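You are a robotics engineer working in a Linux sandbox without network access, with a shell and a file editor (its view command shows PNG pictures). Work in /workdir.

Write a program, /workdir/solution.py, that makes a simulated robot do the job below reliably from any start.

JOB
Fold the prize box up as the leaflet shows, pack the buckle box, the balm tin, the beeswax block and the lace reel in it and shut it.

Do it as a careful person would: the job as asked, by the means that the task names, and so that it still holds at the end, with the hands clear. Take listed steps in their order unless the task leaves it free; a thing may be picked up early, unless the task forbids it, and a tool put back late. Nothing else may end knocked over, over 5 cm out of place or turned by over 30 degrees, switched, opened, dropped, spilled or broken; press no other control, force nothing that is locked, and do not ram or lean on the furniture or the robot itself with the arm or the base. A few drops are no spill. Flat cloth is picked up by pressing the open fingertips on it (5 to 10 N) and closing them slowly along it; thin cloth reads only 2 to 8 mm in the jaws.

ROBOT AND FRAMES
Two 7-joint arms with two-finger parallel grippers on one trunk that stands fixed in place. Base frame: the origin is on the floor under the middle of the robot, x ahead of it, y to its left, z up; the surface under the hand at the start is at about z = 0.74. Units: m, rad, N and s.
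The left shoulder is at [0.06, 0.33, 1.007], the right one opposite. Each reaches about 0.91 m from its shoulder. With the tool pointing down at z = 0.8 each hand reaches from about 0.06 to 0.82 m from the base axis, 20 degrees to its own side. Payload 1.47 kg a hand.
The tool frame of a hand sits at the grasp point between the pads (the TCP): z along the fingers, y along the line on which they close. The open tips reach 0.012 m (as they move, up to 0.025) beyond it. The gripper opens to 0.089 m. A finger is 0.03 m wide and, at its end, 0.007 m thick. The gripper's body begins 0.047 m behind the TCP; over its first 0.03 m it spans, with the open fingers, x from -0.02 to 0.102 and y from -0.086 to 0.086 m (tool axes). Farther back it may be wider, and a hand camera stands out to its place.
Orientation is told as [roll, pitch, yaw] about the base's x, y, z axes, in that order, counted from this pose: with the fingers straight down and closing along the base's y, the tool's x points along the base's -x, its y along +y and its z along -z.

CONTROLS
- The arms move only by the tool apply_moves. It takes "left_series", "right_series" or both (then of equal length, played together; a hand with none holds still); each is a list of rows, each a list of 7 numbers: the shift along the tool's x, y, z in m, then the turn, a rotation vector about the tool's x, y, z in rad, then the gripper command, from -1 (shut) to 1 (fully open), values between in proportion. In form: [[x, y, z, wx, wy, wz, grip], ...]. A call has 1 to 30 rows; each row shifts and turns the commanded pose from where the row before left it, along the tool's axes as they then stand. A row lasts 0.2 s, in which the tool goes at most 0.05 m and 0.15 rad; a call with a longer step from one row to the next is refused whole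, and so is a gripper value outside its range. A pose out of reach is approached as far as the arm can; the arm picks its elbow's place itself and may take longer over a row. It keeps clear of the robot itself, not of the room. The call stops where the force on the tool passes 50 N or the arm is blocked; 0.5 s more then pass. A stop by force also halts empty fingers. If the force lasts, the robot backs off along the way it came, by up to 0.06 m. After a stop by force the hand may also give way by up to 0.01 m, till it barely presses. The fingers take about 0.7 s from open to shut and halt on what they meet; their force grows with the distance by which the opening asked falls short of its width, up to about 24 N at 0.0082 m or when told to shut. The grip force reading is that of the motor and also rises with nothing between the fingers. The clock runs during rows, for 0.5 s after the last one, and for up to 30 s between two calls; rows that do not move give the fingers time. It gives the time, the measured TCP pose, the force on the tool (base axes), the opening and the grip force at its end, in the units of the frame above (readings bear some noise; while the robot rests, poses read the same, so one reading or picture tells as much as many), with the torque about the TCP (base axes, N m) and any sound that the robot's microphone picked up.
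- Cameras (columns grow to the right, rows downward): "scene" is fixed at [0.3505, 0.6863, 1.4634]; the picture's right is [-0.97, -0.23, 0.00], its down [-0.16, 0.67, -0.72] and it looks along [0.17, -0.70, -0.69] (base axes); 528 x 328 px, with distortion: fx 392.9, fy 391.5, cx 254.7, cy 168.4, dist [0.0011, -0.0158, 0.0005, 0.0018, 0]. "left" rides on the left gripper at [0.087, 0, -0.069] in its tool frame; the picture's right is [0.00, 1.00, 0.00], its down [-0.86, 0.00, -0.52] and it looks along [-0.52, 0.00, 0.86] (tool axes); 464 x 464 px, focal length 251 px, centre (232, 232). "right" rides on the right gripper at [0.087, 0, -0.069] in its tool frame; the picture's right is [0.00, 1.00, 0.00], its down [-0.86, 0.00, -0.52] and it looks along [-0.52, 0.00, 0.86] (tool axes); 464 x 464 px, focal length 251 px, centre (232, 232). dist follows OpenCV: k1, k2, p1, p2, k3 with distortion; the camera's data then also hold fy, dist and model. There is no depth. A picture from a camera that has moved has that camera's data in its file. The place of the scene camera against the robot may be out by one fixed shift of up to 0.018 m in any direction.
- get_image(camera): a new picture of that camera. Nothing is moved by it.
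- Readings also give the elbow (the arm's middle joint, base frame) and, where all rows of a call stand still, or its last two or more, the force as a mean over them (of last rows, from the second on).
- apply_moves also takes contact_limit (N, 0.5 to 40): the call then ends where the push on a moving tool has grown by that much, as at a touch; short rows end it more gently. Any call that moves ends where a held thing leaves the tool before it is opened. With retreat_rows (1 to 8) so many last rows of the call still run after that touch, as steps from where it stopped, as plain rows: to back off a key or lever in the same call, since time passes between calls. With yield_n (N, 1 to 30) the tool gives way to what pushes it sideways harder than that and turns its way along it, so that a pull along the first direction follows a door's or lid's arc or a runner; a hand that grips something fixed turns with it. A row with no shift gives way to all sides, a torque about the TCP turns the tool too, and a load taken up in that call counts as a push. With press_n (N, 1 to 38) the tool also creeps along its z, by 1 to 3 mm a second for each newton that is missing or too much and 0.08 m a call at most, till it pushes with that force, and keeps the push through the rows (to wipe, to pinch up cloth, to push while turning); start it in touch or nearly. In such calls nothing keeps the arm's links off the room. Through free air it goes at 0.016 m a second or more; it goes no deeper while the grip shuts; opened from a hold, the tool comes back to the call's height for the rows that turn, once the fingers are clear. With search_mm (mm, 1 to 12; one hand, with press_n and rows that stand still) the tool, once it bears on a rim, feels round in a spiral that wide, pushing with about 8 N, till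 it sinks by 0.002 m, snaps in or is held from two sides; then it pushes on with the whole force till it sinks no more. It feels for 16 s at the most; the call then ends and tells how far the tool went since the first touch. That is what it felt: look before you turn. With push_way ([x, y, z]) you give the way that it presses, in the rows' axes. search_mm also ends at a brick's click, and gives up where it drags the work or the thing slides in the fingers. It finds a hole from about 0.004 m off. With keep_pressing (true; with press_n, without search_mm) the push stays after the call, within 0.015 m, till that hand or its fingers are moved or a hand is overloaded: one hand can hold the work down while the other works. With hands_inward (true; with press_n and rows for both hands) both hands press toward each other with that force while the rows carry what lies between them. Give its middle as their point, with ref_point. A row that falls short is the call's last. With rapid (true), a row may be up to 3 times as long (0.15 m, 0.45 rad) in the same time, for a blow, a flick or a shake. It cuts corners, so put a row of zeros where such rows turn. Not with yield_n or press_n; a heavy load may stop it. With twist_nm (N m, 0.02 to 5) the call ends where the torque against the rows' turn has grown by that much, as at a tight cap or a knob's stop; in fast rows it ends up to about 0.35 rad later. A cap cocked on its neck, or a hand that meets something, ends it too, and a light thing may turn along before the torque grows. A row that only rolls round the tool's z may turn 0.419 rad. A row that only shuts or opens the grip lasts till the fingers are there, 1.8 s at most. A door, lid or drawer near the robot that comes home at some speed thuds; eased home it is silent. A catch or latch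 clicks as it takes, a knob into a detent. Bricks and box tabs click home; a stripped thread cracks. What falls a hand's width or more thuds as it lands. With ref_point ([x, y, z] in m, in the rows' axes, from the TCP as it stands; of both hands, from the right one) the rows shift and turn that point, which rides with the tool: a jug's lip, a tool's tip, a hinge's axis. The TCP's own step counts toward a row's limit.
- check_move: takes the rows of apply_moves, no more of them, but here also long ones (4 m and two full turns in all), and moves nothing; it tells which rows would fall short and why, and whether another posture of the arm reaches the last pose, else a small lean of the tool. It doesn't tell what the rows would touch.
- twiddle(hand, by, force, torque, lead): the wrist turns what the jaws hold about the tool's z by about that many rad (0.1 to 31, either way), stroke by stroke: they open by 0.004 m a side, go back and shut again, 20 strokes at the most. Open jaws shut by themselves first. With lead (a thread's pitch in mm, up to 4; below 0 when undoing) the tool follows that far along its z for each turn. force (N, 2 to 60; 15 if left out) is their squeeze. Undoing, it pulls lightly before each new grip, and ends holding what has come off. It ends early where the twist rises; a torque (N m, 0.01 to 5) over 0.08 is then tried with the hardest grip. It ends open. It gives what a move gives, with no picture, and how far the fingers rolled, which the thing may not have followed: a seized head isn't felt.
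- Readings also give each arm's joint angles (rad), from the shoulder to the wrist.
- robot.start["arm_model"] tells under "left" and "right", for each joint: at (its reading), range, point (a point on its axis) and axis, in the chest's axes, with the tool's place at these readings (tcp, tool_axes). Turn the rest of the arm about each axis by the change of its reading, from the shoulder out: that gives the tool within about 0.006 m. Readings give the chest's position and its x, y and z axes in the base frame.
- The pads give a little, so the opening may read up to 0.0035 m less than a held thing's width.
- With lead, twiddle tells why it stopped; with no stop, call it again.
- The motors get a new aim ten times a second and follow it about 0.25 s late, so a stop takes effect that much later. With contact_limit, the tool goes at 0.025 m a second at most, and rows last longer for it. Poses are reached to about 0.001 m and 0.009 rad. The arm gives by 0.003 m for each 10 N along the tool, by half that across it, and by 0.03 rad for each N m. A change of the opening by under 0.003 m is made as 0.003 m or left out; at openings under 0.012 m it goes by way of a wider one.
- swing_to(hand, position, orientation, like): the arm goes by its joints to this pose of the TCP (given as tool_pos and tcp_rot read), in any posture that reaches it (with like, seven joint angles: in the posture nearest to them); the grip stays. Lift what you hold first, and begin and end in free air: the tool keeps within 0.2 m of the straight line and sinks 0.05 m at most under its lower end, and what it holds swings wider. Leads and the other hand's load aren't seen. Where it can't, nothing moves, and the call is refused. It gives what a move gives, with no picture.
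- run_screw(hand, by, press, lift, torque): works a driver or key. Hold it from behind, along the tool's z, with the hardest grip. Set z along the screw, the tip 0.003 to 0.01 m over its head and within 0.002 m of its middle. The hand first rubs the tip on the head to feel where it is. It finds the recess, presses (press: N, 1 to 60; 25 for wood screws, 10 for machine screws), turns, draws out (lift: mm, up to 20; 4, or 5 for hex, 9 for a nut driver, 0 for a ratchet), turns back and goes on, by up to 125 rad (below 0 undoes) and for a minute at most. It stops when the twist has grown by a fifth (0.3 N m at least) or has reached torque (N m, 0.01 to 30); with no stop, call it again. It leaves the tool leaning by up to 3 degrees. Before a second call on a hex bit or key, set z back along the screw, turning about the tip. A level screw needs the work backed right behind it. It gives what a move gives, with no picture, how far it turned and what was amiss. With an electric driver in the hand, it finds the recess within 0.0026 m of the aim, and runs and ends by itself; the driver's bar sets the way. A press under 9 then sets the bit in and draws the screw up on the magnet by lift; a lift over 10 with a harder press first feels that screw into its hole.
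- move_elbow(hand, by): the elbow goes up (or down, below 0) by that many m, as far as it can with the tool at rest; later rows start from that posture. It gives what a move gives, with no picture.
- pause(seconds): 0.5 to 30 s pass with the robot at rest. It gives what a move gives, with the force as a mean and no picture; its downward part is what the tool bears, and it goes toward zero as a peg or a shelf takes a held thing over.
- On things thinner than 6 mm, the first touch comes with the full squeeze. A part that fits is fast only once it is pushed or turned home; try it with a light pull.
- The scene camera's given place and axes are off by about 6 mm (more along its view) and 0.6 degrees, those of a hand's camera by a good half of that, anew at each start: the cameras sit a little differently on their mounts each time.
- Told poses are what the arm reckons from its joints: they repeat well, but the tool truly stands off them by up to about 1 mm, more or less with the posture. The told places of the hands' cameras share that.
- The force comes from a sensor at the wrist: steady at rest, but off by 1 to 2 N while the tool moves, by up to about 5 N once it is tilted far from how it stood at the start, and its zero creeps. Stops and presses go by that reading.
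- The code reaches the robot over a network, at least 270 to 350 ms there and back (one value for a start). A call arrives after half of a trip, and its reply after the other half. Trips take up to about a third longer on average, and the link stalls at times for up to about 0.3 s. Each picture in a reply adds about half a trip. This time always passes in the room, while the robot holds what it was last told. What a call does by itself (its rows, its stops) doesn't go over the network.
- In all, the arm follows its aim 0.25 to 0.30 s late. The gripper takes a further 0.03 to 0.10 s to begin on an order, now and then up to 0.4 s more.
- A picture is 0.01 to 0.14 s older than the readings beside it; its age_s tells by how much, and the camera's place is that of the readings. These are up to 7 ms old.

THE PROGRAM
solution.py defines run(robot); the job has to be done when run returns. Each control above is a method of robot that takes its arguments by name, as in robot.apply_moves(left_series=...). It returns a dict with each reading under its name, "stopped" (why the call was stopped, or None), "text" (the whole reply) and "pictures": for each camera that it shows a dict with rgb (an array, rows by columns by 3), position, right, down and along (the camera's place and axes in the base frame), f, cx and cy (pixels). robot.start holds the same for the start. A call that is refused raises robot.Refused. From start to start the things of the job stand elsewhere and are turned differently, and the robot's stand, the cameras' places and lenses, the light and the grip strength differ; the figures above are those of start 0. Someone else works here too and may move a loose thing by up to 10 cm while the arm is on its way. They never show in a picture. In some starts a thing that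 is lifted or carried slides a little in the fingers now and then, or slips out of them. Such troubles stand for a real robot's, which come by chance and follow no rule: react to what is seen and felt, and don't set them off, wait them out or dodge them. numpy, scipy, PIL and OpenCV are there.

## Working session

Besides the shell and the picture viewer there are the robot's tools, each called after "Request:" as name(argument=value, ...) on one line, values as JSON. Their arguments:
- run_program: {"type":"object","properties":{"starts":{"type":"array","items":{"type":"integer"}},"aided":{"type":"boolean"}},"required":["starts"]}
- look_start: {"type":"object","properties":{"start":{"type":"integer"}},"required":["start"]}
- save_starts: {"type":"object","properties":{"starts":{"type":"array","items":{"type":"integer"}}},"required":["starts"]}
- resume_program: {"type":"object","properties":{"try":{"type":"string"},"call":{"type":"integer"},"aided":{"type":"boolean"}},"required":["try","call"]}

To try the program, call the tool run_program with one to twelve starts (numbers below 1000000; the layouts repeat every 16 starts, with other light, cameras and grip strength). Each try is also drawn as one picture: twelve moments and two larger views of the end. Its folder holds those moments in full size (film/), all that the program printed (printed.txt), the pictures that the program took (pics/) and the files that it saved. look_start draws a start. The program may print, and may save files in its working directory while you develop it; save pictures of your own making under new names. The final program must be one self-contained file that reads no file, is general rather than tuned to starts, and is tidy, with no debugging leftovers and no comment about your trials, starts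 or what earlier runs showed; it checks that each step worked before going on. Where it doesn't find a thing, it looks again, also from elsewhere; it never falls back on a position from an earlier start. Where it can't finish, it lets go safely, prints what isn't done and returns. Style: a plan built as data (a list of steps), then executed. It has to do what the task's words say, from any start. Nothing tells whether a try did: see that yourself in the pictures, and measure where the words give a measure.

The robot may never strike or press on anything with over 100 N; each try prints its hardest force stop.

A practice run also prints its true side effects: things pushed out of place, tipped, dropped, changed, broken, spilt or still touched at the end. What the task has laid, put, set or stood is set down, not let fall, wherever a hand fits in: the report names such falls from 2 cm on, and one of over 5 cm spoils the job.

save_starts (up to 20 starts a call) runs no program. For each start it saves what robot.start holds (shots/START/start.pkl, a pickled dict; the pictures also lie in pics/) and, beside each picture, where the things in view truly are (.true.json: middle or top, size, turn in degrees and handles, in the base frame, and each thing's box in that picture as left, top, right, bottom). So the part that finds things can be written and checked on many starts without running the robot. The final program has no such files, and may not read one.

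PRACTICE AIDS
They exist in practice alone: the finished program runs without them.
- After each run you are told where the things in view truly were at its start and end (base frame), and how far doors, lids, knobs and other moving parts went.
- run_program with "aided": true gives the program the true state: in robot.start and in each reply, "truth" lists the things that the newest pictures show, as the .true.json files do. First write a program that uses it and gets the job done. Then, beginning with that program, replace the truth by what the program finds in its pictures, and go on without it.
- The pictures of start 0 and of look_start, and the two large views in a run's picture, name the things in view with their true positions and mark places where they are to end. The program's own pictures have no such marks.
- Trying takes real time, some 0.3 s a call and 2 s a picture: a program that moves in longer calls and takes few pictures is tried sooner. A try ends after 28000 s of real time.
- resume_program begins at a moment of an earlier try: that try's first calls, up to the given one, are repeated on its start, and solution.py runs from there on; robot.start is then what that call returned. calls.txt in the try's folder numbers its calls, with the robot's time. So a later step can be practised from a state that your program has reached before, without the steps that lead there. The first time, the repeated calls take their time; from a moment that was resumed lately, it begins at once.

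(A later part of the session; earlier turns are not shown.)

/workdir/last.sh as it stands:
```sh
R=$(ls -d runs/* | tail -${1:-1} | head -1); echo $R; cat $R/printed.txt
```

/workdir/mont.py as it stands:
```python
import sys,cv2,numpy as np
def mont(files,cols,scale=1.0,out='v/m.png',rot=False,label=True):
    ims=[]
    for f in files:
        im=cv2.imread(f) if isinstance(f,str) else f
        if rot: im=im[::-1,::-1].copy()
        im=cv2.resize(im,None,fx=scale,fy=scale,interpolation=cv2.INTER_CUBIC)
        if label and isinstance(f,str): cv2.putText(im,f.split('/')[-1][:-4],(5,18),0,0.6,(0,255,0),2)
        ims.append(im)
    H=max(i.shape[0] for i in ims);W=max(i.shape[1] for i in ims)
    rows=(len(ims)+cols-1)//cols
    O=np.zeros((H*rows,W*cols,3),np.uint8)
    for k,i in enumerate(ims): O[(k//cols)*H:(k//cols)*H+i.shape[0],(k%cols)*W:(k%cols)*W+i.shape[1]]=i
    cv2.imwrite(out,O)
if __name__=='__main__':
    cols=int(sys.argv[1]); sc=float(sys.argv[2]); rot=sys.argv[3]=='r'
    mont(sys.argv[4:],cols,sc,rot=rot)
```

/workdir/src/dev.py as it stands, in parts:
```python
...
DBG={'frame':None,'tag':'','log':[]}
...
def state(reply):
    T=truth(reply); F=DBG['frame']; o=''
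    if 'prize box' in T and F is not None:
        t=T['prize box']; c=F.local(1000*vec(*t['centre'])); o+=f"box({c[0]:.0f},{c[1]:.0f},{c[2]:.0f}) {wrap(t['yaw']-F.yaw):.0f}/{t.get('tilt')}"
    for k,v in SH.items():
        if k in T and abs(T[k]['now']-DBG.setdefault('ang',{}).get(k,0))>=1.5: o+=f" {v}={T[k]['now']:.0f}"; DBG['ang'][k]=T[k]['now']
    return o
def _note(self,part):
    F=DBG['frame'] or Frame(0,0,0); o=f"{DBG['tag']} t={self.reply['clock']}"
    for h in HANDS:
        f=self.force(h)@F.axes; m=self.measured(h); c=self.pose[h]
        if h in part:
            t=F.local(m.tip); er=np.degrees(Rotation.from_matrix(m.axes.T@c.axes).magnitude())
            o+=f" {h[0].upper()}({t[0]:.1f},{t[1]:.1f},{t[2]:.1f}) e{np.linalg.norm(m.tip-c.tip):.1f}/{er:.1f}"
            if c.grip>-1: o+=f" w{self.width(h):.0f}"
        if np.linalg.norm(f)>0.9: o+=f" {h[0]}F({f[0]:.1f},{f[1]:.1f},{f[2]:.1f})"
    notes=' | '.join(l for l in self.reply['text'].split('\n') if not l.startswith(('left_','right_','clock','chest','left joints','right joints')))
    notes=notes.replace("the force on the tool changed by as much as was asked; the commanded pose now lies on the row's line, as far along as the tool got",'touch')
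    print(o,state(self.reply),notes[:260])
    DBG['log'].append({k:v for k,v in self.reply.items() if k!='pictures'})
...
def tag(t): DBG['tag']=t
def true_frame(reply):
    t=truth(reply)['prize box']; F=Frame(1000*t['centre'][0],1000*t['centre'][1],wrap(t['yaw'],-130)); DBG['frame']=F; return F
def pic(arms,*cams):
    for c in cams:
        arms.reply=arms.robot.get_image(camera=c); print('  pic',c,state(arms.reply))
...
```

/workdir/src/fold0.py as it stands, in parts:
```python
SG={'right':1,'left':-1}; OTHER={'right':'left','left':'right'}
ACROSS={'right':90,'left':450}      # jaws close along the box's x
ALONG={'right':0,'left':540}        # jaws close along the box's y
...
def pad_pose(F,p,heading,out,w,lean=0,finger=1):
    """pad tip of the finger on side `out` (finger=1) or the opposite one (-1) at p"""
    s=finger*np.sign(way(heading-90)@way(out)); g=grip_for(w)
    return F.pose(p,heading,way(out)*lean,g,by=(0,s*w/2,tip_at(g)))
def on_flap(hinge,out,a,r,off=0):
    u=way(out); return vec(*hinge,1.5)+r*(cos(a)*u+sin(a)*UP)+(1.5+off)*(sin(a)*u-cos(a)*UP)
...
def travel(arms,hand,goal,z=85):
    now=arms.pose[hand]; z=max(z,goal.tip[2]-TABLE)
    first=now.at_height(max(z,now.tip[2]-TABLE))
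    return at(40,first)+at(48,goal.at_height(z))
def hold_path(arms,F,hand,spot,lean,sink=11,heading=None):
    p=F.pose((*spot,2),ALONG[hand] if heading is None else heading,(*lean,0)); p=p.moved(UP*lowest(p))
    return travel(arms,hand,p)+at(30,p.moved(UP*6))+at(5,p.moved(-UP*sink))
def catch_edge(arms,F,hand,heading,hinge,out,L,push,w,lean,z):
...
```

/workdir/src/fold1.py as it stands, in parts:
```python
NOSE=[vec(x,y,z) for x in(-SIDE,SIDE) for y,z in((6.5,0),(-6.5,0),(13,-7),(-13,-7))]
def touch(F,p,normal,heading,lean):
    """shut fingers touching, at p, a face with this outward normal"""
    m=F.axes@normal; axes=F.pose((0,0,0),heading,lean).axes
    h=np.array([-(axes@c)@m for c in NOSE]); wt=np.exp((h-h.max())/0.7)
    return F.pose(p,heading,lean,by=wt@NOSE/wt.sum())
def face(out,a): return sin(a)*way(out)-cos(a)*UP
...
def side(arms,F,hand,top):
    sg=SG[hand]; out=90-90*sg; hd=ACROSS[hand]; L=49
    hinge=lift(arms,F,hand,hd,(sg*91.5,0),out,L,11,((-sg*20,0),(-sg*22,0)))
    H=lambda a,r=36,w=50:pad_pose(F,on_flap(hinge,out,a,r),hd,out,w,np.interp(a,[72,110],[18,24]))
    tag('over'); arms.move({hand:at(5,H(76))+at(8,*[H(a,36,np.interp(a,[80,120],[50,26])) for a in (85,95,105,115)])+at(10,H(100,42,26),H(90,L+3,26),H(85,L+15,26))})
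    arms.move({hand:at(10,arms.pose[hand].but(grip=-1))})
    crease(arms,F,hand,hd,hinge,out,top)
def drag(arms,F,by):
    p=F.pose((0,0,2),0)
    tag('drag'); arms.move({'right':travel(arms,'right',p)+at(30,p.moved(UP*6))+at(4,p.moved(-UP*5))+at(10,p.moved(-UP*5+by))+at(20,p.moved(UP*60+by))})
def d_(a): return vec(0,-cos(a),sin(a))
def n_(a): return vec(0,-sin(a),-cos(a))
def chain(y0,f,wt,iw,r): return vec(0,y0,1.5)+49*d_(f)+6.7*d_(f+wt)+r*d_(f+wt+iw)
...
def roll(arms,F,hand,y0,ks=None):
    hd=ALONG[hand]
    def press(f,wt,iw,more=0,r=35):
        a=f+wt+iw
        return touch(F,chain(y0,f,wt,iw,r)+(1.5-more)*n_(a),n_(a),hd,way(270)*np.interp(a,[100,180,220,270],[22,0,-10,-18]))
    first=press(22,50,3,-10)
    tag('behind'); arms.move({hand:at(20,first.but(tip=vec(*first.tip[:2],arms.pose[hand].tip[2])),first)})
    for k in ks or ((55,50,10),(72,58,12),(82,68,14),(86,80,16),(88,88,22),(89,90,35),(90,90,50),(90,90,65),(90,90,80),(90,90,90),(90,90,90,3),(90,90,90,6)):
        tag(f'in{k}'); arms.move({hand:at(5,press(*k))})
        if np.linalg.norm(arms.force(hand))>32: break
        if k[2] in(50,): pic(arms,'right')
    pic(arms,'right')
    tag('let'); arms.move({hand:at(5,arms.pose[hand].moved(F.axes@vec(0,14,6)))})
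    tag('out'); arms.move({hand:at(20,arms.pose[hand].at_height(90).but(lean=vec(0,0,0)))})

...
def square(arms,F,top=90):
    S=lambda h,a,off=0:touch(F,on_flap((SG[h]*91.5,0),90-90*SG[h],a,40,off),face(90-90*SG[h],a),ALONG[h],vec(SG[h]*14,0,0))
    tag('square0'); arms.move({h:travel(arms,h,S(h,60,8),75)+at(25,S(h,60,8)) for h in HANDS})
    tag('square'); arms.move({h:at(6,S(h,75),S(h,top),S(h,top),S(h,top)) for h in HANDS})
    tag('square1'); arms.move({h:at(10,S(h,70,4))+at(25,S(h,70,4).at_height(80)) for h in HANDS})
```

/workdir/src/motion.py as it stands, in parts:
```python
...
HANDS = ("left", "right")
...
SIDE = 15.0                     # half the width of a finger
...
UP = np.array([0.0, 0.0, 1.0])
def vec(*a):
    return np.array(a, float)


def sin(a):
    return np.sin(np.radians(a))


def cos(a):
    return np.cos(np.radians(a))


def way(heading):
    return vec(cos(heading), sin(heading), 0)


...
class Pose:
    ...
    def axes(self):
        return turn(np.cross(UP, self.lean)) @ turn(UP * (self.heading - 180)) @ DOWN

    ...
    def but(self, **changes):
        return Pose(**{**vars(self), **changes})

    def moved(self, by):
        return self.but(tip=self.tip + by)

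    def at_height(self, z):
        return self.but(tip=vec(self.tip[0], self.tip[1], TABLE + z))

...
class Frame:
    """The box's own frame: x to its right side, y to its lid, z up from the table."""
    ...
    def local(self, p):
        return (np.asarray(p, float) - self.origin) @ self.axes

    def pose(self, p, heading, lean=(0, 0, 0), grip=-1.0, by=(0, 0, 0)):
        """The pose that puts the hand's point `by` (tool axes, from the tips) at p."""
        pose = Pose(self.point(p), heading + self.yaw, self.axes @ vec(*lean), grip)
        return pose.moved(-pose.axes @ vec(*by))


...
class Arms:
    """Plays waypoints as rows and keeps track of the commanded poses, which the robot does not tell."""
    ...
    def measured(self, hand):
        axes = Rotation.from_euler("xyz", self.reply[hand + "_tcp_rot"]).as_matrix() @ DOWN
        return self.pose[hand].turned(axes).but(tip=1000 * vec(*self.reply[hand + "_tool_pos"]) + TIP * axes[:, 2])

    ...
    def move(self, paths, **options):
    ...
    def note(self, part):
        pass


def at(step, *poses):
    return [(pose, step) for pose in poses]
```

Request:
resume_program(try="runs/026_start11", call=49, aided=true)

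```text
start 11: the program ran to its end; ended at 200 s after 23 calls; force stops 0; side effects: none; picture: runs/027_start11/film.png
truly, at the start (base frame, m): prize box middle [0.411, -0.125, 0.741], turned -90.0 degrees; buckle box middle [0.55, 0.165, 0.762], turned -147.0 degrees; prize box inside top [0.412, -0.125, 0.743], turned -90.0 degrees; balm tin middle [0.491, 0.258, 0.762], turned -147.0 degrees; beeswax block middle [0.406, 0.204, 0.761], turned -147.0 degrees; lace reel middle [0.466, 0.111, 0.762], turned -147.0 degrees; prize box back wall middle [0.512, -0.124, 0.741], turned to -0.0 degrees (shut 90.0, open 0.0); prize box left back ear middle [0.511, -0.008, 0.741], turned to 0.0 degrees (shut 90.0, open 0.0); prize box left side middle [0.41, -0.009, 0.741], turned to 0.0 degrees (shut 90.0, open 0.0); prize box lid middle [0.608, -0.124, 0.741], turned to 0.0 degrees (shut 90.0, open 0.0); prize box right back ear middle [0.512, -0.24, 0.741], turned to 0.0 degrees (shut 90.0, open 0.0); prize box right side middle [0.411, -0.241, 0.741], turned to 0.0 degrees (shut 90.0, open 0.0); prize box left lid wing middle [0.611, -0.018, 0.741], turned to 0.0 degrees (shut 90.0, open 0.0); prize box front wall middle [0.309, -0.125, 0.741], turned to -0.0 degrees (shut 90.0, open 0.0); prize box right lid wing middle [0.611, -0.23, 0.741], turned to 0.0 degrees (shut 90.0, open 0.0); small prize board middle [0.481, 0.18, 0.746], turned -147.0 degrees
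truly, at the end (base frame, m): prize box middle [0.369, -0.124, 0.742], turned -89.0 degrees; buckle box middle [0.55, 0.165, 0.762], turned -147.0 degrees; prize box inside top [0.371, -0.124, 0.743], turned -89.0 degrees; balm tin middle [0.491, 0.258, 0.762], turned -147.0 degrees; beeswax block middle [0.406, 0.204, 0.761], turned -147.0 degrees; lace reel middle [0.466, 0.111, 0.762], turned -147.0 degrees; prize box left back ear middle [0.445, -0.055, 0.769], turned to 82.0 degrees (shut 90.0, open 0.0); prize box right front ear middle [0.294, -0.191, 0.77], turned to 83.2 degrees (shut 90.0, open 0.0); prize box inner wall middle [0.273, -0.126, 0.808], turned to 16.1 degrees (shut 90.0, open 0.0); prize box right side middle [0.371, -0.219, 0.766], turned to 82.4 degrees (shut 90.0, open 0.0); prize box left side middle [0.367, -0.029, 0.766], turned to 82.3 degrees (shut 90.0, open 0.0); prize box wall top middle [0.262, -0.126, 0.783], turned to 48.5 degrees (shut 90.0, open 0.0); prize box front wall middle [0.277, -0.125, 0.761], turned to 50.9 degrees (shut 90.0, open 0.0); prize box back wall middle [0.47, -0.122, 0.742], turned to 0.0 degrees (shut 90.0, open 0.0); prize box right back ear middle [0.447, -0.19, 0.769], turned to 82.3 degrees (shut 90.0, open 0.0); prize box left front ear middle [0.29, -0.059, 0.77], turned to 81.1 degrees (shut 90.0, open 0.0)
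truly, parts that move: prize box back wall turns from 90 (shut) to 0 (open) degrees: -0 at the start, -0 to -0 on the way, 0 at the end; prize box left back ear turns from 90 (shut) to 0 (open) degrees: 0 at the start, -7.4 to 145.7 on the way, 82 at the end; prize box left side turns from 90 (shut) to 0 (open) degrees: 0 at the start, 0 to 138.1 on the way, 82.3 at the end; prize box lid turns from 90 (shut) to 0 (open) degrees: 0 at the start, 0 to 0 on the way, -0 at the end; prize box right back ear turns from 90 (shut) to 0 (open) degrees: 0 at the start, -7.7 to 143.9 on the way, 82.3 at the end; prize box right side turns from 90 (shut) to 0 (open) degrees: 0 at the start, 0 to 138.3 on the way, 82.4 at the end; prize box left lid wing turns from 90 (shut) to 0 (open) degrees: 0 at the start, 0 to 0 on the way, 0 at the end; prize box front wall turns from 90 (shut) to 0 (open) degrees: -0 at the start, -0 to 91.5 on the way, 50.9 at the end
ach t=154.4 L(1.7,49.3,9.6) e14.0/0.4 lF(-8.0,-5.9,26.1) R(-0.6,-157.7,0.5) e1.1/0.3 w56 box(1,2,1) 0/0 RS=82 LS=82 RFE=83 LFE=79 RBE=82 LBE=82 
edge t=156.1 L(1.8,49.3,9.6) e15.1/1.1 lF(-0.7,-0.2,21.5) R(-0.1,-148.1,-0.3) e0.4/0.2 w56 box(1,2,1) 0/0 
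edge t=157.4 L(1.8,49.4,9.6) e15.1/1.2 lF(-0.5,-0.1,21.2) R(0.3,-147.1,-0.3) e2.3/0.4 w57 rF(-1.6,-6.0,-0.3) box(1,2,1) 0/0 
   edge at -2.3 preload 2.8 z -3.0
lift t=162.7 lF(-0.1,0.9,20.7) R(0.2,-86.4,89.6) e0.4/0.3 w56 rF(-0.9,-1.5,-0.5) box(2,3,1) 0/0 LS=80 LFE=82 FW=57 WT=9 IW=8 
slide t=165.8 lF(-0.2,0.9,20.8) R(-0.0,-92.3,50.3) e0.4/0.3 w12 rF(-0.0,-1.3,0.1) box(2,3,1) 0/0 RS=81 LS=78 FW=64 WT=3 IW=2 
pinch t=167.3 lF(-0.1,1.0,20.4) R(-0.0,-96.2,48.6) e0.4/0.2 rF(-1.3,-1.1,-0.2) box(2,3,2) 0/0 WT=5 
crease(40, 55, 0) t=169.0 lF(-0.4,0.6,20.9) R(-0.1,-110.3,38.2) e1.6/0.4 rF(1.4,0.4,2.9) box(2,2,1) 0/0 LFE=79 FW=43 WT=39 IW=12 
crease(20, 98, 0) t=170.8 lF(-0.2,0.4,20.8) R(0.1,-118.6,22.8) e1.4/0.1 rF(-0.2,-3.0,4.8) box(2,2,1) 0/0 FW=21 WT=87 IW=10 
crease(20, 98, 0) t=173.6 lF(-0.4,0.6,20.8) rF(-0.5,-2.4,4.2) box(2,2,1) 0/0 
ease t=176.9 lF(-0.3,0.7,20.9) R(0.6,-120.5,95.3) e0.6/0.2 w24 box(2,2,1) 0/0 FW=30 WT=48 IW=0 
shut t=178.4 lF(-0.2,0.8,20.7) R(0.3,-120.7,95.5) e0.3/0.2 box(2,2,1) 0/0 
behind t=180.8 lF(-0.7,0.4,21.4) R(-0.5,-150.6,45.6) e0.6/0.1 box(2,2,1) 0/0 
in(55, 50, 10) t=184.3 lF(-0.5,0.5,21.2) R(-0.5,-95.2,74.6) e0.8/0.3 rF(-0.7,-0.9,0.4) box(2,2,1) 0/0 FW=53 WT=58 IW=2 
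in(72, 58, 12) t=186.6 lF(-0.4,0.5,21.0) R(-0.3,-64.9,74.2) e0.8/0.4 rF(0.2,-1.5,0.6) box(2,2,1) 0/0 LFE=83 FW=68 WT=70 IW=4 
in(82, 68, 14) t=188.5 lF(-0.2,0.6,20.8) R(-0.6,-47.1,65.5) e1.7/0.4 rF(1.1,-1.0,4.2) box(2,2,1) 0/0 RFE=96 LFE=100 FW=79 WT=75 IW=7 
in(86, 80, 16) t=190.2 lF(-0.3,0.8,20.6) R(-0.8,-33.8,54.7) e2.6/0.2 rF(1.1,-2.9,6.1) box(2,2,1) 0/0 RS=86 LS=86 RFE=113 LFE=118 FW=91 WT=78 IW=9 
in(88, 88, 22) t=191.7 lF(0.3,1.3,20.0) R(-1.9,-28.5,49.2) e8.3/0.3 rF(0.3,-6.6,17.0) box(2,3,1) 0/0 RS=89 LS=90 WT=75 IW=20 
in(89, 90, 35) t=193.2 lF(-0.2,1.2,20.4) R(-2.2,-28.7,45.7) e14.8/0.2 rF(4.2,-8.3,32.0) box(2,3,1) 0/0 LFE=116 WT=68 IW=34 
  pic right box(2,3,1) 0/0 LS=91
let t=195.4 lF(-0.2,0.8,20.6) R(-2.3,-16.6,41.1) e4.5/0.3 rF(-0.8,-2.4,7.8) box(2,3,1) 0/0 RS=91 RFE=106 IW=36 
out t=197.0 lF(-0.3,1.1,20.5) R(-0.1,-18.5,89.5) e1.2/0.3 box(2,3,1) 0/0 RS=82 LS=82 RFE=83 LFE=81 FW=51 WT=49 IW=16 
apart t=199.5 L(-60.5,59.8,130.0) e0.5/0.5 R(88.8,-49.8,130.1) e1.2/0.0 box(0,1,2) 0/0 
  pic right box(0,1,2) 0/0
```

```bash
cd /workdir; sh last.sh | cut -c1-190 | head -9
```

```text
runs/027_start11
approach t=154.4 L(1.7,49.3,9.6) e14.0/0.4 lF(-8.0,-5.9,26.1) R(-0.6,-157.7,0.5) e1.1/0.3 w56 box(1,2,1) 0/0 RS=82 LS=82 RFE=83 LFE=79 RBE=82 LBE=82 
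edge t=156.1 L(1.8,49.3,9.6) e15.1/1.1 lF(-0.7,-0.2,21.5) R(-0.1,-148.1,-0.3) e0.4/0.2 w56 box(1,2,1) 0/0 
edge t=157.4 L(1.8,49.4,9.6) e15.1/1.2 lF(-0.5,-0.1,21.2) R(0.3,-147.1,-0.3) e2.3/0.4 w57 rF(-1.6,-6.0,-0.3) box(1,2,1) 0/0 
   edge at -2.3 preload 2.8 z -3.0
lift t=162.7 lF(-0.1,0.9,20.7) R(0.2,-86.4,89.6) e0.4/0.3 w56 rF(-0.9,-1.5,-0.5) box(2,3,1) 0/0 LS=80 LFE=82 FW=57 WT=9 IW=8 
slide t=165.8 lF(-0.2,0.9,20.8) R(-0.0,-92.3,50.3) e0.4/0.3 w12 rF(-0.0,-1.3,0.1) box(2,3,1) 0/0 RS=81 LS=78 FW=64 WT=3 IW=2 
pinch t=167.3 lF(-0.1,1.0,20.4) R(-0.0,-96.2,48.6) e0.4/0.2 rF(-1.3,-1.1,-0.2) box(2,3,2) 0/0 WT=5 
crease(40, 55, 0) t=169.0 lF(-0.4,0.6,20.9) R(-0.1,-110.3,38.2) e1.6/0.4 rF(1.4,0.4,2.9) box(2,2,1) 0/0 LFE=79 FW=43 WT=39 IW=12 
```

```bash
cd /workdir; cat >> src/fold1.py <<'E'
def front_lift(arms,F,hand):
    hd=ALONG[hand]; out=270; L=101.5
    P=lambda p,w,ln,f=1:pad_pose(F,p,hd,out,w,ln,f)
    start=P(vec(0,-76.5-L-7,-3),56,13)
    tag('approach'); arms.move({hand:travel(arms,hand,start)+at(30,start.moved(UP*7))+at(3,start),OTHER[hand]:hold_path(arms,F,OTHER[hand],(0,48),(0,31),14,ACROSS[OTHER[hand]])})
    hinge,pre=catch_edge(arms,F,hand,hd,(0,-76.5),out,L,7,56,13,-3)
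    y0=hinge[1]+0.5
    skin=lambda f,wt,iw,r:chain(y0,f,wt,iw,r)+1.5*n_(f+wt+iw)
    tag('lift'); arms.move({hand:at(6,*[P(skin(f,t/2,t/2,46)-UP*3-d_(f)*3,56,13) for f,t in ((3,6),(8,14),(14,20),(25,22),(40,22),(55,22))])})
    tag('up'); arms.move({hand:at(8,P(skin(68,6,5,36),56,13),P(skin(82,6,5,36),56,13))})
    tag('off'); arms.move({hand:at(12,P(skin(70,3,3,38),56,13),P(skin(55,2,2,42),56,13),P(skin(45,2,2,60),56,13))})
    tag('shut'); arms.move({hand:at(10,arms.pose[hand].but(grip=-1))})
    return y0
E
python3 - <<'E'
s=open('src/fold1.py').read()
s=s.replace("first=press(22,50,3,-10)","first=press(30,0,0,-8)").replace("if k[2] in(50,)","if k[2] in(51,)")
open('src/fold1.py','w').write(s)
E
cat > e9.py <<'E'
def run(robot):
    arms=Arms(robot); F=true_frame(robot.start)
    y0=front_lift(arms,F,'right')
    roll(arms,F,'right',y0,((50,3,3),(70,5,4),(88,8,7),(91,20,10),(91,35,9),(91,50,8),(90,65,8),(90,80,10),(90,88,20),(90,90,35),(90,90,50),(90,90,65),(90,90,80),(90,90,90),(90,90,90,3),(90,90,90,6)))
    tag('apart'); arms.move({'right':travel(arms,'right',F.pose((90,-50,130),0)),'left':travel(arms,'left',F.pose((-60,60,130),450))})
    pic(arms,'right')
E
cat src/motion.py src/dev.py src/fold0.py src/fold1.py e9.py > solution.py; python3 -c "import solution"
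```

```text
(no output)
```

Request:
resume_program(try="runs/026_start11", call=49, aided=true)

```text
start 11: the program crashed; ended at 171 s after 8 calls; force stops 0; side effects: prize box is still touched; picture: runs/028_start11/film.png
truly, at the start (base frame, m): prize box middle [0.411, -0.125, 0.741], turned -90.0 degrees; buckle box middle [0.55, 0.165, 0.762], turned -147.0 degrees; prize box inside top [0.412, -0.125, 0.743], turned -90.0 degrees; balm tin middle [0.491, 0.258, 0.762], turned -147.0 degrees; beeswax block middle [0.406, 0.204, 0.761], turned -147.0 degrees; lace reel middle [0.466, 0.111, 0.762], turned -147.0 degrees; prize box back wall middle [0.512, -0.124, 0.741], turned to -0.0 degrees (shut 90.0, open 0.0); prize box left back ear middle [0.511, -0.008, 0.741], turned to 0.0 degrees (shut 90.0, open 0.0); prize box left side middle [0.41, -0.009, 0.741], turned to 0.0 degrees (shut 90.0, open 0.0); prize box lid middle [0.608, -0.124, 0.741], turned to 0.0 degrees (shut 90.0, open 0.0); prize box right back ear middle [0.512, -0.24, 0.741], turned to 0.0 degrees (shut 90.0, open 0.0); prize box right side middle [0.411, -0.241, 0.741], turned to 0.0 degrees (shut 90.0, open 0.0); prize box left lid wing middle [0.611, -0.018, 0.741], turned to 0.0 degrees (shut 90.0, open 0.0); prize box front wall middle [0.309, -0.125, 0.741], turned to -0.0 degrees (shut 90.0, open 0.0); prize box right lid wing middle [0.611, -0.23, 0.741], turned to 0.0 degrees (shut 90.0, open 0.0); small prize board middle [0.481, 0.18, 0.746], turned -147.0 degrees
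truly, at the end (base frame, m): prize box middle [0.371, -0.126, 0.741], turned -89.0 degrees; buckle box middle [0.55, 0.165, 0.762], turned -147.0 degrees; prize box inside top [0.373, -0.126, 0.743], turned -89.0 degrees; balm tin middle [0.491, 0.258, 0.762], turned -147.0 degrees; beeswax block middle [0.406, 0.204, 0.761], turned -147.0 degrees; lace reel middle [0.466, 0.111, 0.762], turned -147.0 degrees; prize box inner wall middle [0.232, -0.128, 0.792], turned to 1.2 degrees (shut 90.0, open 0.0); prize box back wall middle [0.472, -0.124, 0.741], turned to 0.0 degrees (shut 90.0, open 0.0); prize box wall top middle [0.253, -0.128, 0.774], turned to 1.2 degrees (shut 90.0, open 0.0); prize box right back ear middle [0.449, -0.193, 0.77], turned to 82.3 degrees (shut 90.0, open 0.0); prize box left back ear middle [0.447, -0.055, 0.771], turned to 82.0 degrees (shut 90.0, open 0.0); prize box front wall middle [0.275, -0.127, 0.757], turned to 38.1 degrees (shut 90.0, open 0.0); prize box right side middle [0.373, -0.221, 0.766], turned to 81.2 degrees (shut 90.0, open 0.0); prize box left side middle [0.369, -0.029, 0.766], turned to 78.9 degrees (shut 90.0, open 0.0); prize box left front ear middle [0.291, -0.059, 0.771], turned to 79.2 degrees (shut 90.0, open 0.0); prize box right front ear middle [0.296, -0.194, 0.77], turned to 83.3 degrees (shut 90.0, open 0.0)
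truly, parts that move: prize box back wall turns from 90 (shut) to 0 (open) degrees: -0 at the start, -0 to 0.1 on the way, 0 at the end; prize box left back ear turns from 90 (shut) to 0 (open) degrees: 0 at the start, 0 to 82 on the way, 82 at the end; prize box left side turns from 90 (shut) to 0 (open) degrees: 0 at the start, 0 to 82.4 on the way, 78.9 at the end; prize box lid turns from 90 (shut) to 0 (open) degrees: 0 at the start, -0.1 to 0 on the way, -0 at the end; prize box right back ear turns from 90 (shut) to 0 (open) degrees: 0 at the start, 0 to 82.3 on the way, 82.3 at the end; prize box right side turns from 90 (shut) to 0 (open) degrees: 0 at the start, 0 to 82.5 on the way, 81.2 at the end; prize box left lid wing turns from 90 (shut) to 0 (open) degrees: 0 at the start, 0 to 0 on the way, 0 at the end; prize box front wall turns from 90 (shut) to 0 (open) degrees: -0 at the start, -0 to 80.6 on the way, 38.1 at the end
approach t=154.4 L(1.4,49.3,9.6) e14.0/0.4 lF(-8.0,-4.8,25.5) R(-0.5,-158.0,0.5) e1.2/0.4 w56 box(1,2,1) 0/0 RS=82 LS=82 RFE=83 LFE=79 RBE=82 LBE=82 
edge t=156.1 L(1.5,49.5,9.6) e15.0/0.9 lF(-2.2,-1.7,22.4) R(-0.1,-148.3,0.5) e0.5/0.4 w56 box(1,2,1) 0/0 
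edge t=157.4 L(1.7,49.6,9.6) e15.0/1.0 lF(-1.7,-1.4,22.0) R(0.3,-146.8,-0.8) e2.2/0.3 w58 rF(-0.7,-7.4,0.5) box(1,2,1) 0/0 
   edge at -2.4 preload 2.8 z -3.0
lift t=162.7 lF(-1.0,0.1,21.3) R(0.1,-86.3,89.7) e0.3/0.2 w56 rF(-1.3,-1.3,-0.6) box(2,3,1) 0/0 LS=80 LFE=82 FW=57 WT=9 IW=8 
up t=164.6 lF(-0.9,0.1,21.4) R(-0.2,-51.6,95.2) e0.9/0.2 w56 rF(-0.6,-1.6,-1.0) box(2,3,1) 0/0 RFE=88 LFE=87 FW=81 WT=7 IW=6 
off t=167.1 lF(-1.0,0.2,21.4) R(-0.1,-124.7,88.4) e0.6/0.3 w56 box(2,3,1) 0/0 RFE=83 LFE=79 FW=38 WT=1 IW=1 
shut t=168.6 lF(-1.0,0.2,21.4) R(0.4,-124.6,88.4) e0.7/0.2 box(2,3,1) 0/0 
behind t=171.2 lF(-0.8,0.2,21.4) R(-0.3,-166.2,42.6) e15.3/0.2 box(2,3,1) 0/0 right hand out of reach, approached as far as the arm can: row 7 (row 7: the arm would meet the robot's body; short by 0.015 m and 0.0 rad)
Traceback (most recent call last):
  File "solution.py", line 413, in run
    roll(arms,F,'right',y0,((50,3,3),(70,5,4),(88,8,7),(91,20,10),(91,35,9),(91,50,8),(90,65,8),(90,80,10),(90,88,20),(90,90,35),(90,90,50),(90,90,65),(90,90,80),(90,90,90),(90,90,90,3),(90,90,90,6)))
    ~~~~^^^^^^^^^^^^^^^^^^^^^^^^^^^^^^^^^^^^^^^^^^^^^^^^^^^^^^^^^^^^^^^^^^^^^^^^^^^^^^^^^^^^^^^^^^^^^^^^^^^^^^^^^^^^^^^^^^^^^^^^^^^^^^^^^^^^^^^^^^^^^^^^^^^^^^^^^^^^^^^^^^^^^^^^^^^^^^^^^^^^^^^^^^^^^^^^
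  File "solution.py", line 371, in roll
    tag('behind'); arms.move({hand:at(20,first.but(tip=vec(*first.tip[:2],arms.pose[hand].tip[2])),first)})
                   ~~~~~~~~~^^^^^^^^^^^^^^^^^^^^^^^^^^^^^^^^^^^^^^^^^^^^^^^^^^^^^^^^^^^^^^^^^^^^^^^^^^^^^^^
  File "solution.py", line 178, in move
    raise Trouble("the " + short[0] + " hand did not reach its place")
<run_path>.Trouble: the right hand did not reach its place
```

```bash
cd /workdir; python3 - <<'E'
s=open('src/fold1.py').read()
a=s.index("    tag('up');"); b=s.index("    tag('shut')",a)
s=s[:a]+'''    tag('up'); arms.move({hand:at(8,P(skin(68,6,5,36),56,13),P(skin(82,6,5,36),50,13))})
    for k in ((90,8,7),(92,20,10),(92,35,9),(92,50,8)):
        tag(f'break{k}'); arms.move({hand:at(6,P(skin(*k,36),40,13))})
    tag('off'); arms.move({hand:at(12,P(skin(80,35,3,38),40,13),P(skin(60,25,2,42),40,13),P(skin(52,22,2,60),40,13))})
'''+s[b:]
s=s.replace("first=press(30,0,0,-8)","first=press(46,15,0,-6)").replace("[100,180,220,270],[22,0,-10,-18]","[100,180,220,270],[16,0,-10,-18]")
open('src/fold1.py','w').write(s)
s=open('e9.py').read()
s=s.replace("(50,3,3),(70,5,4),(88,8,7),(91,20,10),(91,35,9),(91,50,8)","(65,28,3),(85,36,6),(91,50,8)")
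open('e9.py','w').write(s)
E
cat src/motion.py src/dev.py src/fold0.py src/fold1.py e9.py > solution.py; python3 -c "import solution"
```

```text
(no output)
```

Request:
resume_program(try="runs/026_start11", call=49, aided=true)

```text
start 11: the program ran to its end; ended at 195 s after 23 calls; force stops 0; side effects: none; picture: runs/029_start11/film.png
truly, at the start (base frame, m): prize box middle [0.411, -0.125, 0.741], turned -90.0 degrees; buckle box middle [0.55, 0.165, 0.762], turned -147.0 degrees; prize box inside top [0.412, -0.125, 0.743], turned -90.0 degrees; balm tin middle [0.491, 0.258, 0.762], turned -147.0 degrees; beeswax block middle [0.406, 0.204, 0.761], turned -147.0 degrees; lace reel middle [0.466, 0.111, 0.762], turned -147.0 degrees; prize box back wall middle [0.512, -0.124, 0.741], turned to -0.0 degrees (shut 90.0, open 0.0); prize box left back ear middle [0.511, -0.008, 0.741], turned to 0.0 degrees (shut 90.0, open 0.0); prize box left side middle [0.41, -0.009, 0.741], turned to 0.0 degrees (shut 90.0, open 0.0); prize box lid middle [0.608, -0.124, 0.741], turned to 0.0 degrees (shut 90.0, open 0.0); prize box right back ear middle [0.512, -0.24, 0.741], turned to 0.0 degrees (shut 90.0, open 0.0); prize box right side middle [0.411, -0.241, 0.741], turned to 0.0 degrees (shut 90.0, open 0.0); prize box left lid wing middle [0.611, -0.018, 0.741], turned to 0.0 degrees (shut 90.0, open 0.0); prize box front wall middle [0.309, -0.125, 0.741], turned to -0.0 degrees (shut 90.0, open 0.0); prize box right lid wing middle [0.611, -0.23, 0.741], turned to 0.0 degrees (shut 90.0, open 0.0); small prize board middle [0.481, 0.18, 0.746], turned -147.0 degrees
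truly, at the end (base frame, m): prize box middle [0.37, -0.124, 0.742], turned -89.0 degrees; buckle box middle [0.55, 0.165, 0.762], turned -147.0 degrees; prize box inside top [0.371, -0.124, 0.743], turned -89.0 degrees; beeswax block middle [0.406, 0.204, 0.761], turned -147.0 degrees; lace reel middle [0.466, 0.111, 0.762], turned -147.0 degrees; prize box left back ear middle [0.446, -0.055, 0.769], turned to 82.0 degrees (shut 90.0, open 0.0); prize box right front ear middle [0.294, -0.191, 0.77], turned to 83.2 degrees (shut 90.0, open 0.0); prize box inner wall middle [0.266, -0.126, 0.811], turned to 20.4 degrees (shut 90.0, open 0.0); prize box right side middle [0.371, -0.219, 0.766], turned to 82.4 degrees (shut 90.0, open 0.0); prize box left side middle [0.368, -0.029, 0.766], turned to 82.3 degrees (shut 90.0, open 0.0); prize box wall top middle [0.263, -0.126, 0.784], turned to 25.5 degrees (shut 90.0, open 0.0); prize box front wall middle [0.278, -0.125, 0.761], turned to 53.2 degrees (shut 90.0, open 0.0); prize box back wall middle [0.471, -0.122, 0.742], turned to -0.0 degrees (shut 90.0, open 0.0); prize box right back ear middle [0.448, -0.19, 0.769], turned to 82.3 degrees (shut 90.0, open 0.0); prize box left front ear middle [0.291, -0.059, 0.77], turned to 81.7 degrees (shut 90.0, open 0.0); prize box left lid wing middle [0.568, -0.015, 0.742], turned to 0.0 degrees (shut 90.0, open 0.0)
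truly, parts that move: prize box back wall turns from 90 (shut) to 0 (open) degrees: -0 at the start, -0 to 0.1 on the way, -0 at the end; prize box left back ear turns from 90 (shut) to 0 (open) degrees: 0 at the start, 0 to 82 on the way, 82 at the end; prize box left side turns from 90 (shut) to 0 (open) degrees: 0 at the start, 0 to 83.1 on the way, 82.3 at the end; prize box lid turns from 90 (shut) to 0 (open) degrees: 0 at the start, -0.1 to 0 on the way, 0 at the end; prize box right back ear turns from 90 (shut) to 0 (open) degrees: 0 at the start, 0 to 82.3 on the way, 82.3 at the end; prize box right side turns from 90 (shut) to 0 (open) degrees: 0 at the start, 0 to 83.1 on the way, 82.4 at the end; prize box left lid wing turns from 90 (shut) to 0 (open) degrees: 0 at the start, 0 to 0 on the way, 0 at the end; prize box front wall turns from 90 (shut) to 0 (open) degrees: -0 at the start, -0 to 94.3 on the way, 53.2 at the end
-158.0,0.5) e1.2/0.4 w56 box(1,2,1) 0/0 RS=82 LS=82 RFE=83 LFE=79 RBE=82 LBE=82 
edge t=156.1 L(1.5,49.5,9.6) e15.0/0.9 lF(-2.2,-1.7,22.4) R(-0.1,-148.3,0.5) e0.5/0.4 w56 box(1,2,1) 0/0 
edge t=157.4 L(1.7,49.6,9.6) e15.0/1.0 lF(-1.7,-1.4,22.0) R(0.3,-146.8,-0.8) e2.2/0.3 w58 rF(-0.7,-7.4,0.5) box(1,2,1) 0/0 
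   edge at -2.4 preload 2.8 z -3.0
lift t=162.7 lF(-1.0,0.1,21.3) R(0.1,-86.3,89.7) e0.3/0.2 w56 rF(-1.3,-1.3,-0.6) box(2,3,1) 0/0 LS=80 LFE=82 FW=57 WT=9 IW=8 
up t=164.6 lF(-1.0,0.2,21.3) R(-0.2,-55.1,95.7) e0.6/0.1 w51 rF(0.6,-1.5,0.3) box(2,3,1) 0/0 RFE=88 LFE=87 FW=80 WT=8 IW=6 
break(90, 8, 7) t=165.9 lF(-1.0,0.1,21.5) R(0.1,-44.5,95.8) e0.6/0.1 w40 rF(-0.0,-1.6,1.3) box(2,3,1) 0/0 RFE=90 LFE=91 FW=90 
break(92, 20, 10) t=167.4 lF(-0.9,0.2,21.2) R(-0.0,-32.2,92.4) e0.8/0.3 w40 rF(1.1,-3.3,2.9) box(2,3,1) 0/0 RS=81 LS=79 RFE=107 LFE=103 FW=93 WT=14 IW=12 
break(92, 35, 9) t=168.7 lF(-1.0,0.3,21.2) R(-0.2,-23.2,86.8) e1.3/0.1 w40 rF(1.6,-2.9,3.7) box(2,3,1) 0/0 RFE=110 LFE=106 WT=27 
break(92, 50, 8) t=170.0 lF(-0.8,0.2,21.2) R(0.0,-16.2,78.9) e1.4/0.1 w40 rF(0.9,-1.8,3.7) box(2,3,1) 0/0 WT=42 
off t=172.7 lF(-1.2,0.3,21.3) R(-0.5,-101.7,108.2) e0.6/0.2 w40 box(2,3,1) 0/0 RFE=83 LFE=79 FW=51 WT=18 IW=1 
shut t=174.2 lF(-0.9,0.2,21.2) R(-0.6,-101.7,108.2) e0.4/0.1 box(2,3,1) 0/0 
behind t=176.4 lF(-0.9,0.1,21.3) R(0.6,-145.1,58.9) e0.7/0.2 box(2,3,1) 0/0 
in(65, 28, 3) t=179.3 lF(-0.8,0.2,21.2) R(0.0,-102.0,77.3) e0.3/0.2 box(2,3,1) 0/0 LS=77 RFE=85 LFE=84 FW=70 
in(85, 36, 6) t=182.0 lF(-0.8,0.3,21.3) R(0.7,-62.2,81.5) e0.7/0.2 rF(-0.0,-1.7,-0.1) box(2,3,1) 0/0 RFE=94 LFE=95 FW=91 WT=25 IW=4 
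in(91, 50, 8) t=183.9 lF(-0.8,0.3,21.2) R(0.3,-45.6,73.9) e1.1/0.4 rF(0.1,-3.2,1.4) box(2,3,1) 0/0 RFE=116 LFE=108 FW=94 WT=40 IW=10 
in(90, 65, 8) t=185.2 lF(-0.7,0.4,21.0) R(0.3,-40.6,66.7) e2.2/0.3 rF(0.7,-2.6,3.7) box(2,3,1) 0/0 RS=79 RFE=118 LFE=110 WT=50 IW=13 
in(90, 80, 10) t=186.9 lF(-0.3,1.0,20.6) R(-0.4,-34.0,59.3) e6.5/0.2 rF(2.1,-12.5,17.0) box(2,3,1) 0/0 LS=81 LFE=115 WT=53 IW=26 
in(90, 88, 20) t=188.4 lF(0.0,1.5,19.9) R(-2.0,-28.1,55.2) e14.5/0.3 rF(3.1,-18.1,36.1) box(2,3,1) 0/0 RS=82 WT=45 IW=43 
  pic right box(2,4,1) 0/0 LS=82
let t=190.7 lF(-0.1,1.8,20.3) R(-1.5,-12.3,51.6) e5.0/0.4 rF(-1.5,-4.5,8.9) box(2,4,1) 0/0 WT=47 
out t=192.2 lF(-0.1,1.7,20.3) R(1.0,-13.1,90.2) e1.1/0.3 box(2,4,1) 0/0 RFE=83 LFE=82 FW=53 WT=26 IW=20 
apart t=194.7 L(-60.6,59.7,128.9) e1.3/0.6 R(89.7,-49.0,130.3) e1.1/0.4 box(0,2,2) 0/0 
  pic right box(0,2,2) 0/0
```

```bash
cd /workdir; grep -i "crease\|ease" runs/020_start11/printed.txt | cut -c1-170 | head -8; python3 mont.py 3 1.0 n runs/029_start11/pics/*right.png runs/024_start11/pics/08*right.png runs/024_start11/pics/09*right.png; ls runs/029_start11/pics runs/024_start11/pics | grep png
```

```text
crease0 t=35.8 lF(-3.8,-2.3,20.9) R(135.0,0.3,9.7) e0.9/0.2 box(-1,1,1) 0/0 
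crease t=38.9 lF(-3.7,-1.7,19.8) R(67.3,0.3,20.9) e7.7/0.4 rF(13.2,-5.3,16.4) box(-1,1,1) 0/0 RS=144 RFE=-17 RBE=-17 
crease t=40.8 lF(-3.9,-2.0,20.5) rF(10.4,-3.6,11.0) box(-1,1,1) 0/0 RS=149 RFE=-36 RBE=-36 
ease t=43.7 lF(-4.1,-2.1,20.6) R(121.9,0.0,69.2) e1.3/0.1 box(-1,1,1) 0/0 RS=81 RFE=-16 RBE=-16 
crease0 t=67.4 L(-136.4,0.3,9.6) e0.8/0.1 rF(0.8,-2.5,29.5) box(-2,1,1) 0/0 
crease t=70.7 L(-67.6,1.6,19.6) e10.1/0.4 lF(-16.8,-6.2,20.7) rF(2.5,-1.5,28.3) box(-1,2,1) 0/0 LS=146 LFE=-24 LBE=-24 
crease t=72.6 lF(-8.9,-1.8,8.5) rF(2.8,-1.9,29.2) box(-1,2,1) 0/0 LS=158 LFE=-69 LBE=-69 
ease t=75.8 L(-122.5,-0.2,68.9) e1.1/0.4 rF(2.6,-2.1,29.2) box(-1,2,1) 0/0 LS=84 LFE=-33 LBE=-33 
067_right.png
072_right.png
096_right.png
100_right.png
105_right.png
109_right.png
093_right.png
098_right.png[ WARN:0@0.023] global loadsave.cpp:275 findDecoder imread_('runs/024_start11/pics/08*right.png'): can't open/read file: check file path/integrity
Traceback (most recent call last):
  File "/workdir/mont.py", line 17, in <module>
    mont(sys.argv[4:],cols,sc,rot=rot)
    ~~~~^^^^^^^^^^^^^^^^^^^^^^^^^^^^^^
  File "/workdir/mont.py", line 7, in mont
    im=cv2.resize(im,None,fx=scale,fy=scale,interpolation=cv2.INTER_CUBIC)
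cv2.error: OpenCV(4.12.0) /io/opencv/modules/imgproc/src/resize.cpp:4208: error: (-215:Assertion failed) !ssize.empty() in function 'resize'
```

```bash
cd /workdir; cat >> src/fold1.py <<'E'
def angle_under(arms,F,hand,hinge,out):
    m=arms.measured(hand); C=F.local(np.array([m.tip+m.axes@c for c in NOSE]))-vec(*hinge,1.5)
    aa=np.arange(60,180,0.25); gap=[min(C@face(out,a)) for a in aa]
    return float(np.interp(-1.2,gap,aa))
def crease(arms,F,hand,heading,hinge,out,top,r=38,start=42):
    C=lambda a,r=r,off=0:touch(F,on_flap(hinge,out,a,r,off),face(out,a),heading,way(out)*np.interp(a,[90,160],[22,8]))
    first=C(start,r,6)
    tag('crease0'); arms.move({hand:travel(arms,hand,first,62)+at(20,first)})
    aim=top+6
    tag('crease'); arms.move({hand:at(10,*[C(a) for a in np.linspace(start+10,140,8)])+at(3,C(aim))})
    for i in range(6):
        arms.reply=arms.robot.pause(seconds=3); arms.note({})
        now=angle_under(arms,F,hand,hinge,out); print('   est',round(now,1),'aim',round(aim,1))
        if now>top-1.5: break
        aim+=min(4,0.7*(top-now)); arms.move({hand:at(2,C(aim))})
    arms.reply=arms.robot.pause(seconds=5); arms.note({})
    tag('ease'); arms.move({hand:at(12,*[C(a) for a in np.linspace(top,80,7)[1:]])+at(20,C(70,r,6),C(70,r,6).at_height(70))})
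def ear(arms,F,hand,end,top=130,z=14,wait=3):
    sg=SG[hand]; o=vec(sg*92,end*73.2,0)
    def G(a,off=0):
        d=vec(-sg*sin(a),end*cos(a),0); n=vec(sg*cos(a),end*sin(a),0)
        corner=vec(SIDE*np.clip(n[0]*3,-1,1),13*np.clip(n[1]*3,-1,1),0); sup=SIDE*abs(n[0])+13*abs(n[1])
        p=o+36*d+corner; p=p+n*(sup+1.5+off-(p-o)@n)
        return F.pose(p+UP*z,ALONG[hand])
    tag('ear0'); arms.move({hand:travel(arms,hand,G(-35,14),70)+at(25,G(-35,14))})
    tag('ear'); arms.move({hand:at(12,*[G(a) for a in np.linspace(-35,top,14)])})
    arms.reply=arms.robot.pause(seconds=wait); arms.note({})
    tag('back'); arms.move({hand:at(20,*[G(a) for a in (130,110,90,70,60)])+at(30,G(60).at_height(70))})
E
python3 - <<'E'
s=open('src/fold1.py').read()
s=s.replace("for a in (85,95,105,115)])+at(10,H(100,42,26),H(90,L+3,26),H(85,L+15,26))","for a in (85,95,105,115)])+at(10,H(100,42,26),H(85,L+3,26),H(80,L+15,26))")
open('src/fold1.py','w').write(s)
s=open('src/dev.py').read()
s=s.replace("    print(o,state(self.reply),notes[:260])","    o+=' '+state(self.reply)+' '+notes[:260]\n    if not DBG['tag'].startswith(QUIET) or notes: print(o)\n    else: DBG['ang']=dict(keep)").replace("    F=DBG['frame'] or Frame(0,0,0);","    keep=dict(DBG.get('ang',{})); F=DBG['frame'] or Frame(0,0,0);")
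s=s.replace("DBG={","QUIET=('turn','edge','fold','apart','approach','ear0','crease0','shut','square0','behind','hold')\nDBG={")
open('src/dev.py','w').write(s)
E
cat > e8.py <<'E'
def run(robot):
    arms=Arms(robot); F=true_frame(robot.start)
    tag('turn'); arms.move({'right':at(45,F.pose((100,0,200),0)),'left':at(45,F.pose((-170,0,200),540))})
    drag(arms,F,vec(-55,0,0)); pic(arms,'right'); F=true_frame(arms.reply); print(F.origin,F.yaw)
    arms.move({'right':at(45,F.pose((150,0,120),90))})
    side(arms,F,'right',152)
    tag('apart'); arms.move({h:travel(arms,h,F.pose((SG[h]*130,0,90),hd)) for h,hd in(('right',0),('left',450))})
    side(arms,F,'left',152)
    ear(arms,F,'left',-1,152); ear(arms,F,'left',1,152)
    tag('apart'); arms.move({h:travel(arms,h,F.pose((SG[h]*130,0,90),ALONG[h])) for h in HANDS})
    tag('hold'); arms.move({'left':hold_path(arms,F,'left',(-30,0),(-18,0),6)})
    ear(arms,F,'right',1,152); ear(arms,F,'right',-1,152)
    square(arms,F); pic(arms,'right'); F=true_frame(arms.reply)
    tag('apart'); arms.move({'right':travel(arms,'right',F.pose((30,-150,100),0)),'left':travel(arms,'left',F.pose((-30,50,100),450))})
    y0=front_lift(arms,F,'right')
    roll(arms,F,'right',y0,((65,28,3),(85,36,6),(90,50,8),(90,65,8),(90,80,10),(90,88,20),(90,90,35),(90,90,50),(90,90,65),(90,90,80),(90,90,90),(90,90,90,3),(90,90,90,6)))
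    tag('apart'); arms.move({'right':travel(arms,'right',F.pose((90,-50,130),0)),'left':travel(arms,'left',F.pose((-60,60,130),450))})
    pic(arms,'right')
E
cat src/motion.py src/dev.py src/fold0.py src/fold1.py e8.py > solution.py; python3 -c "import solution"
```

```text
(no output)
```

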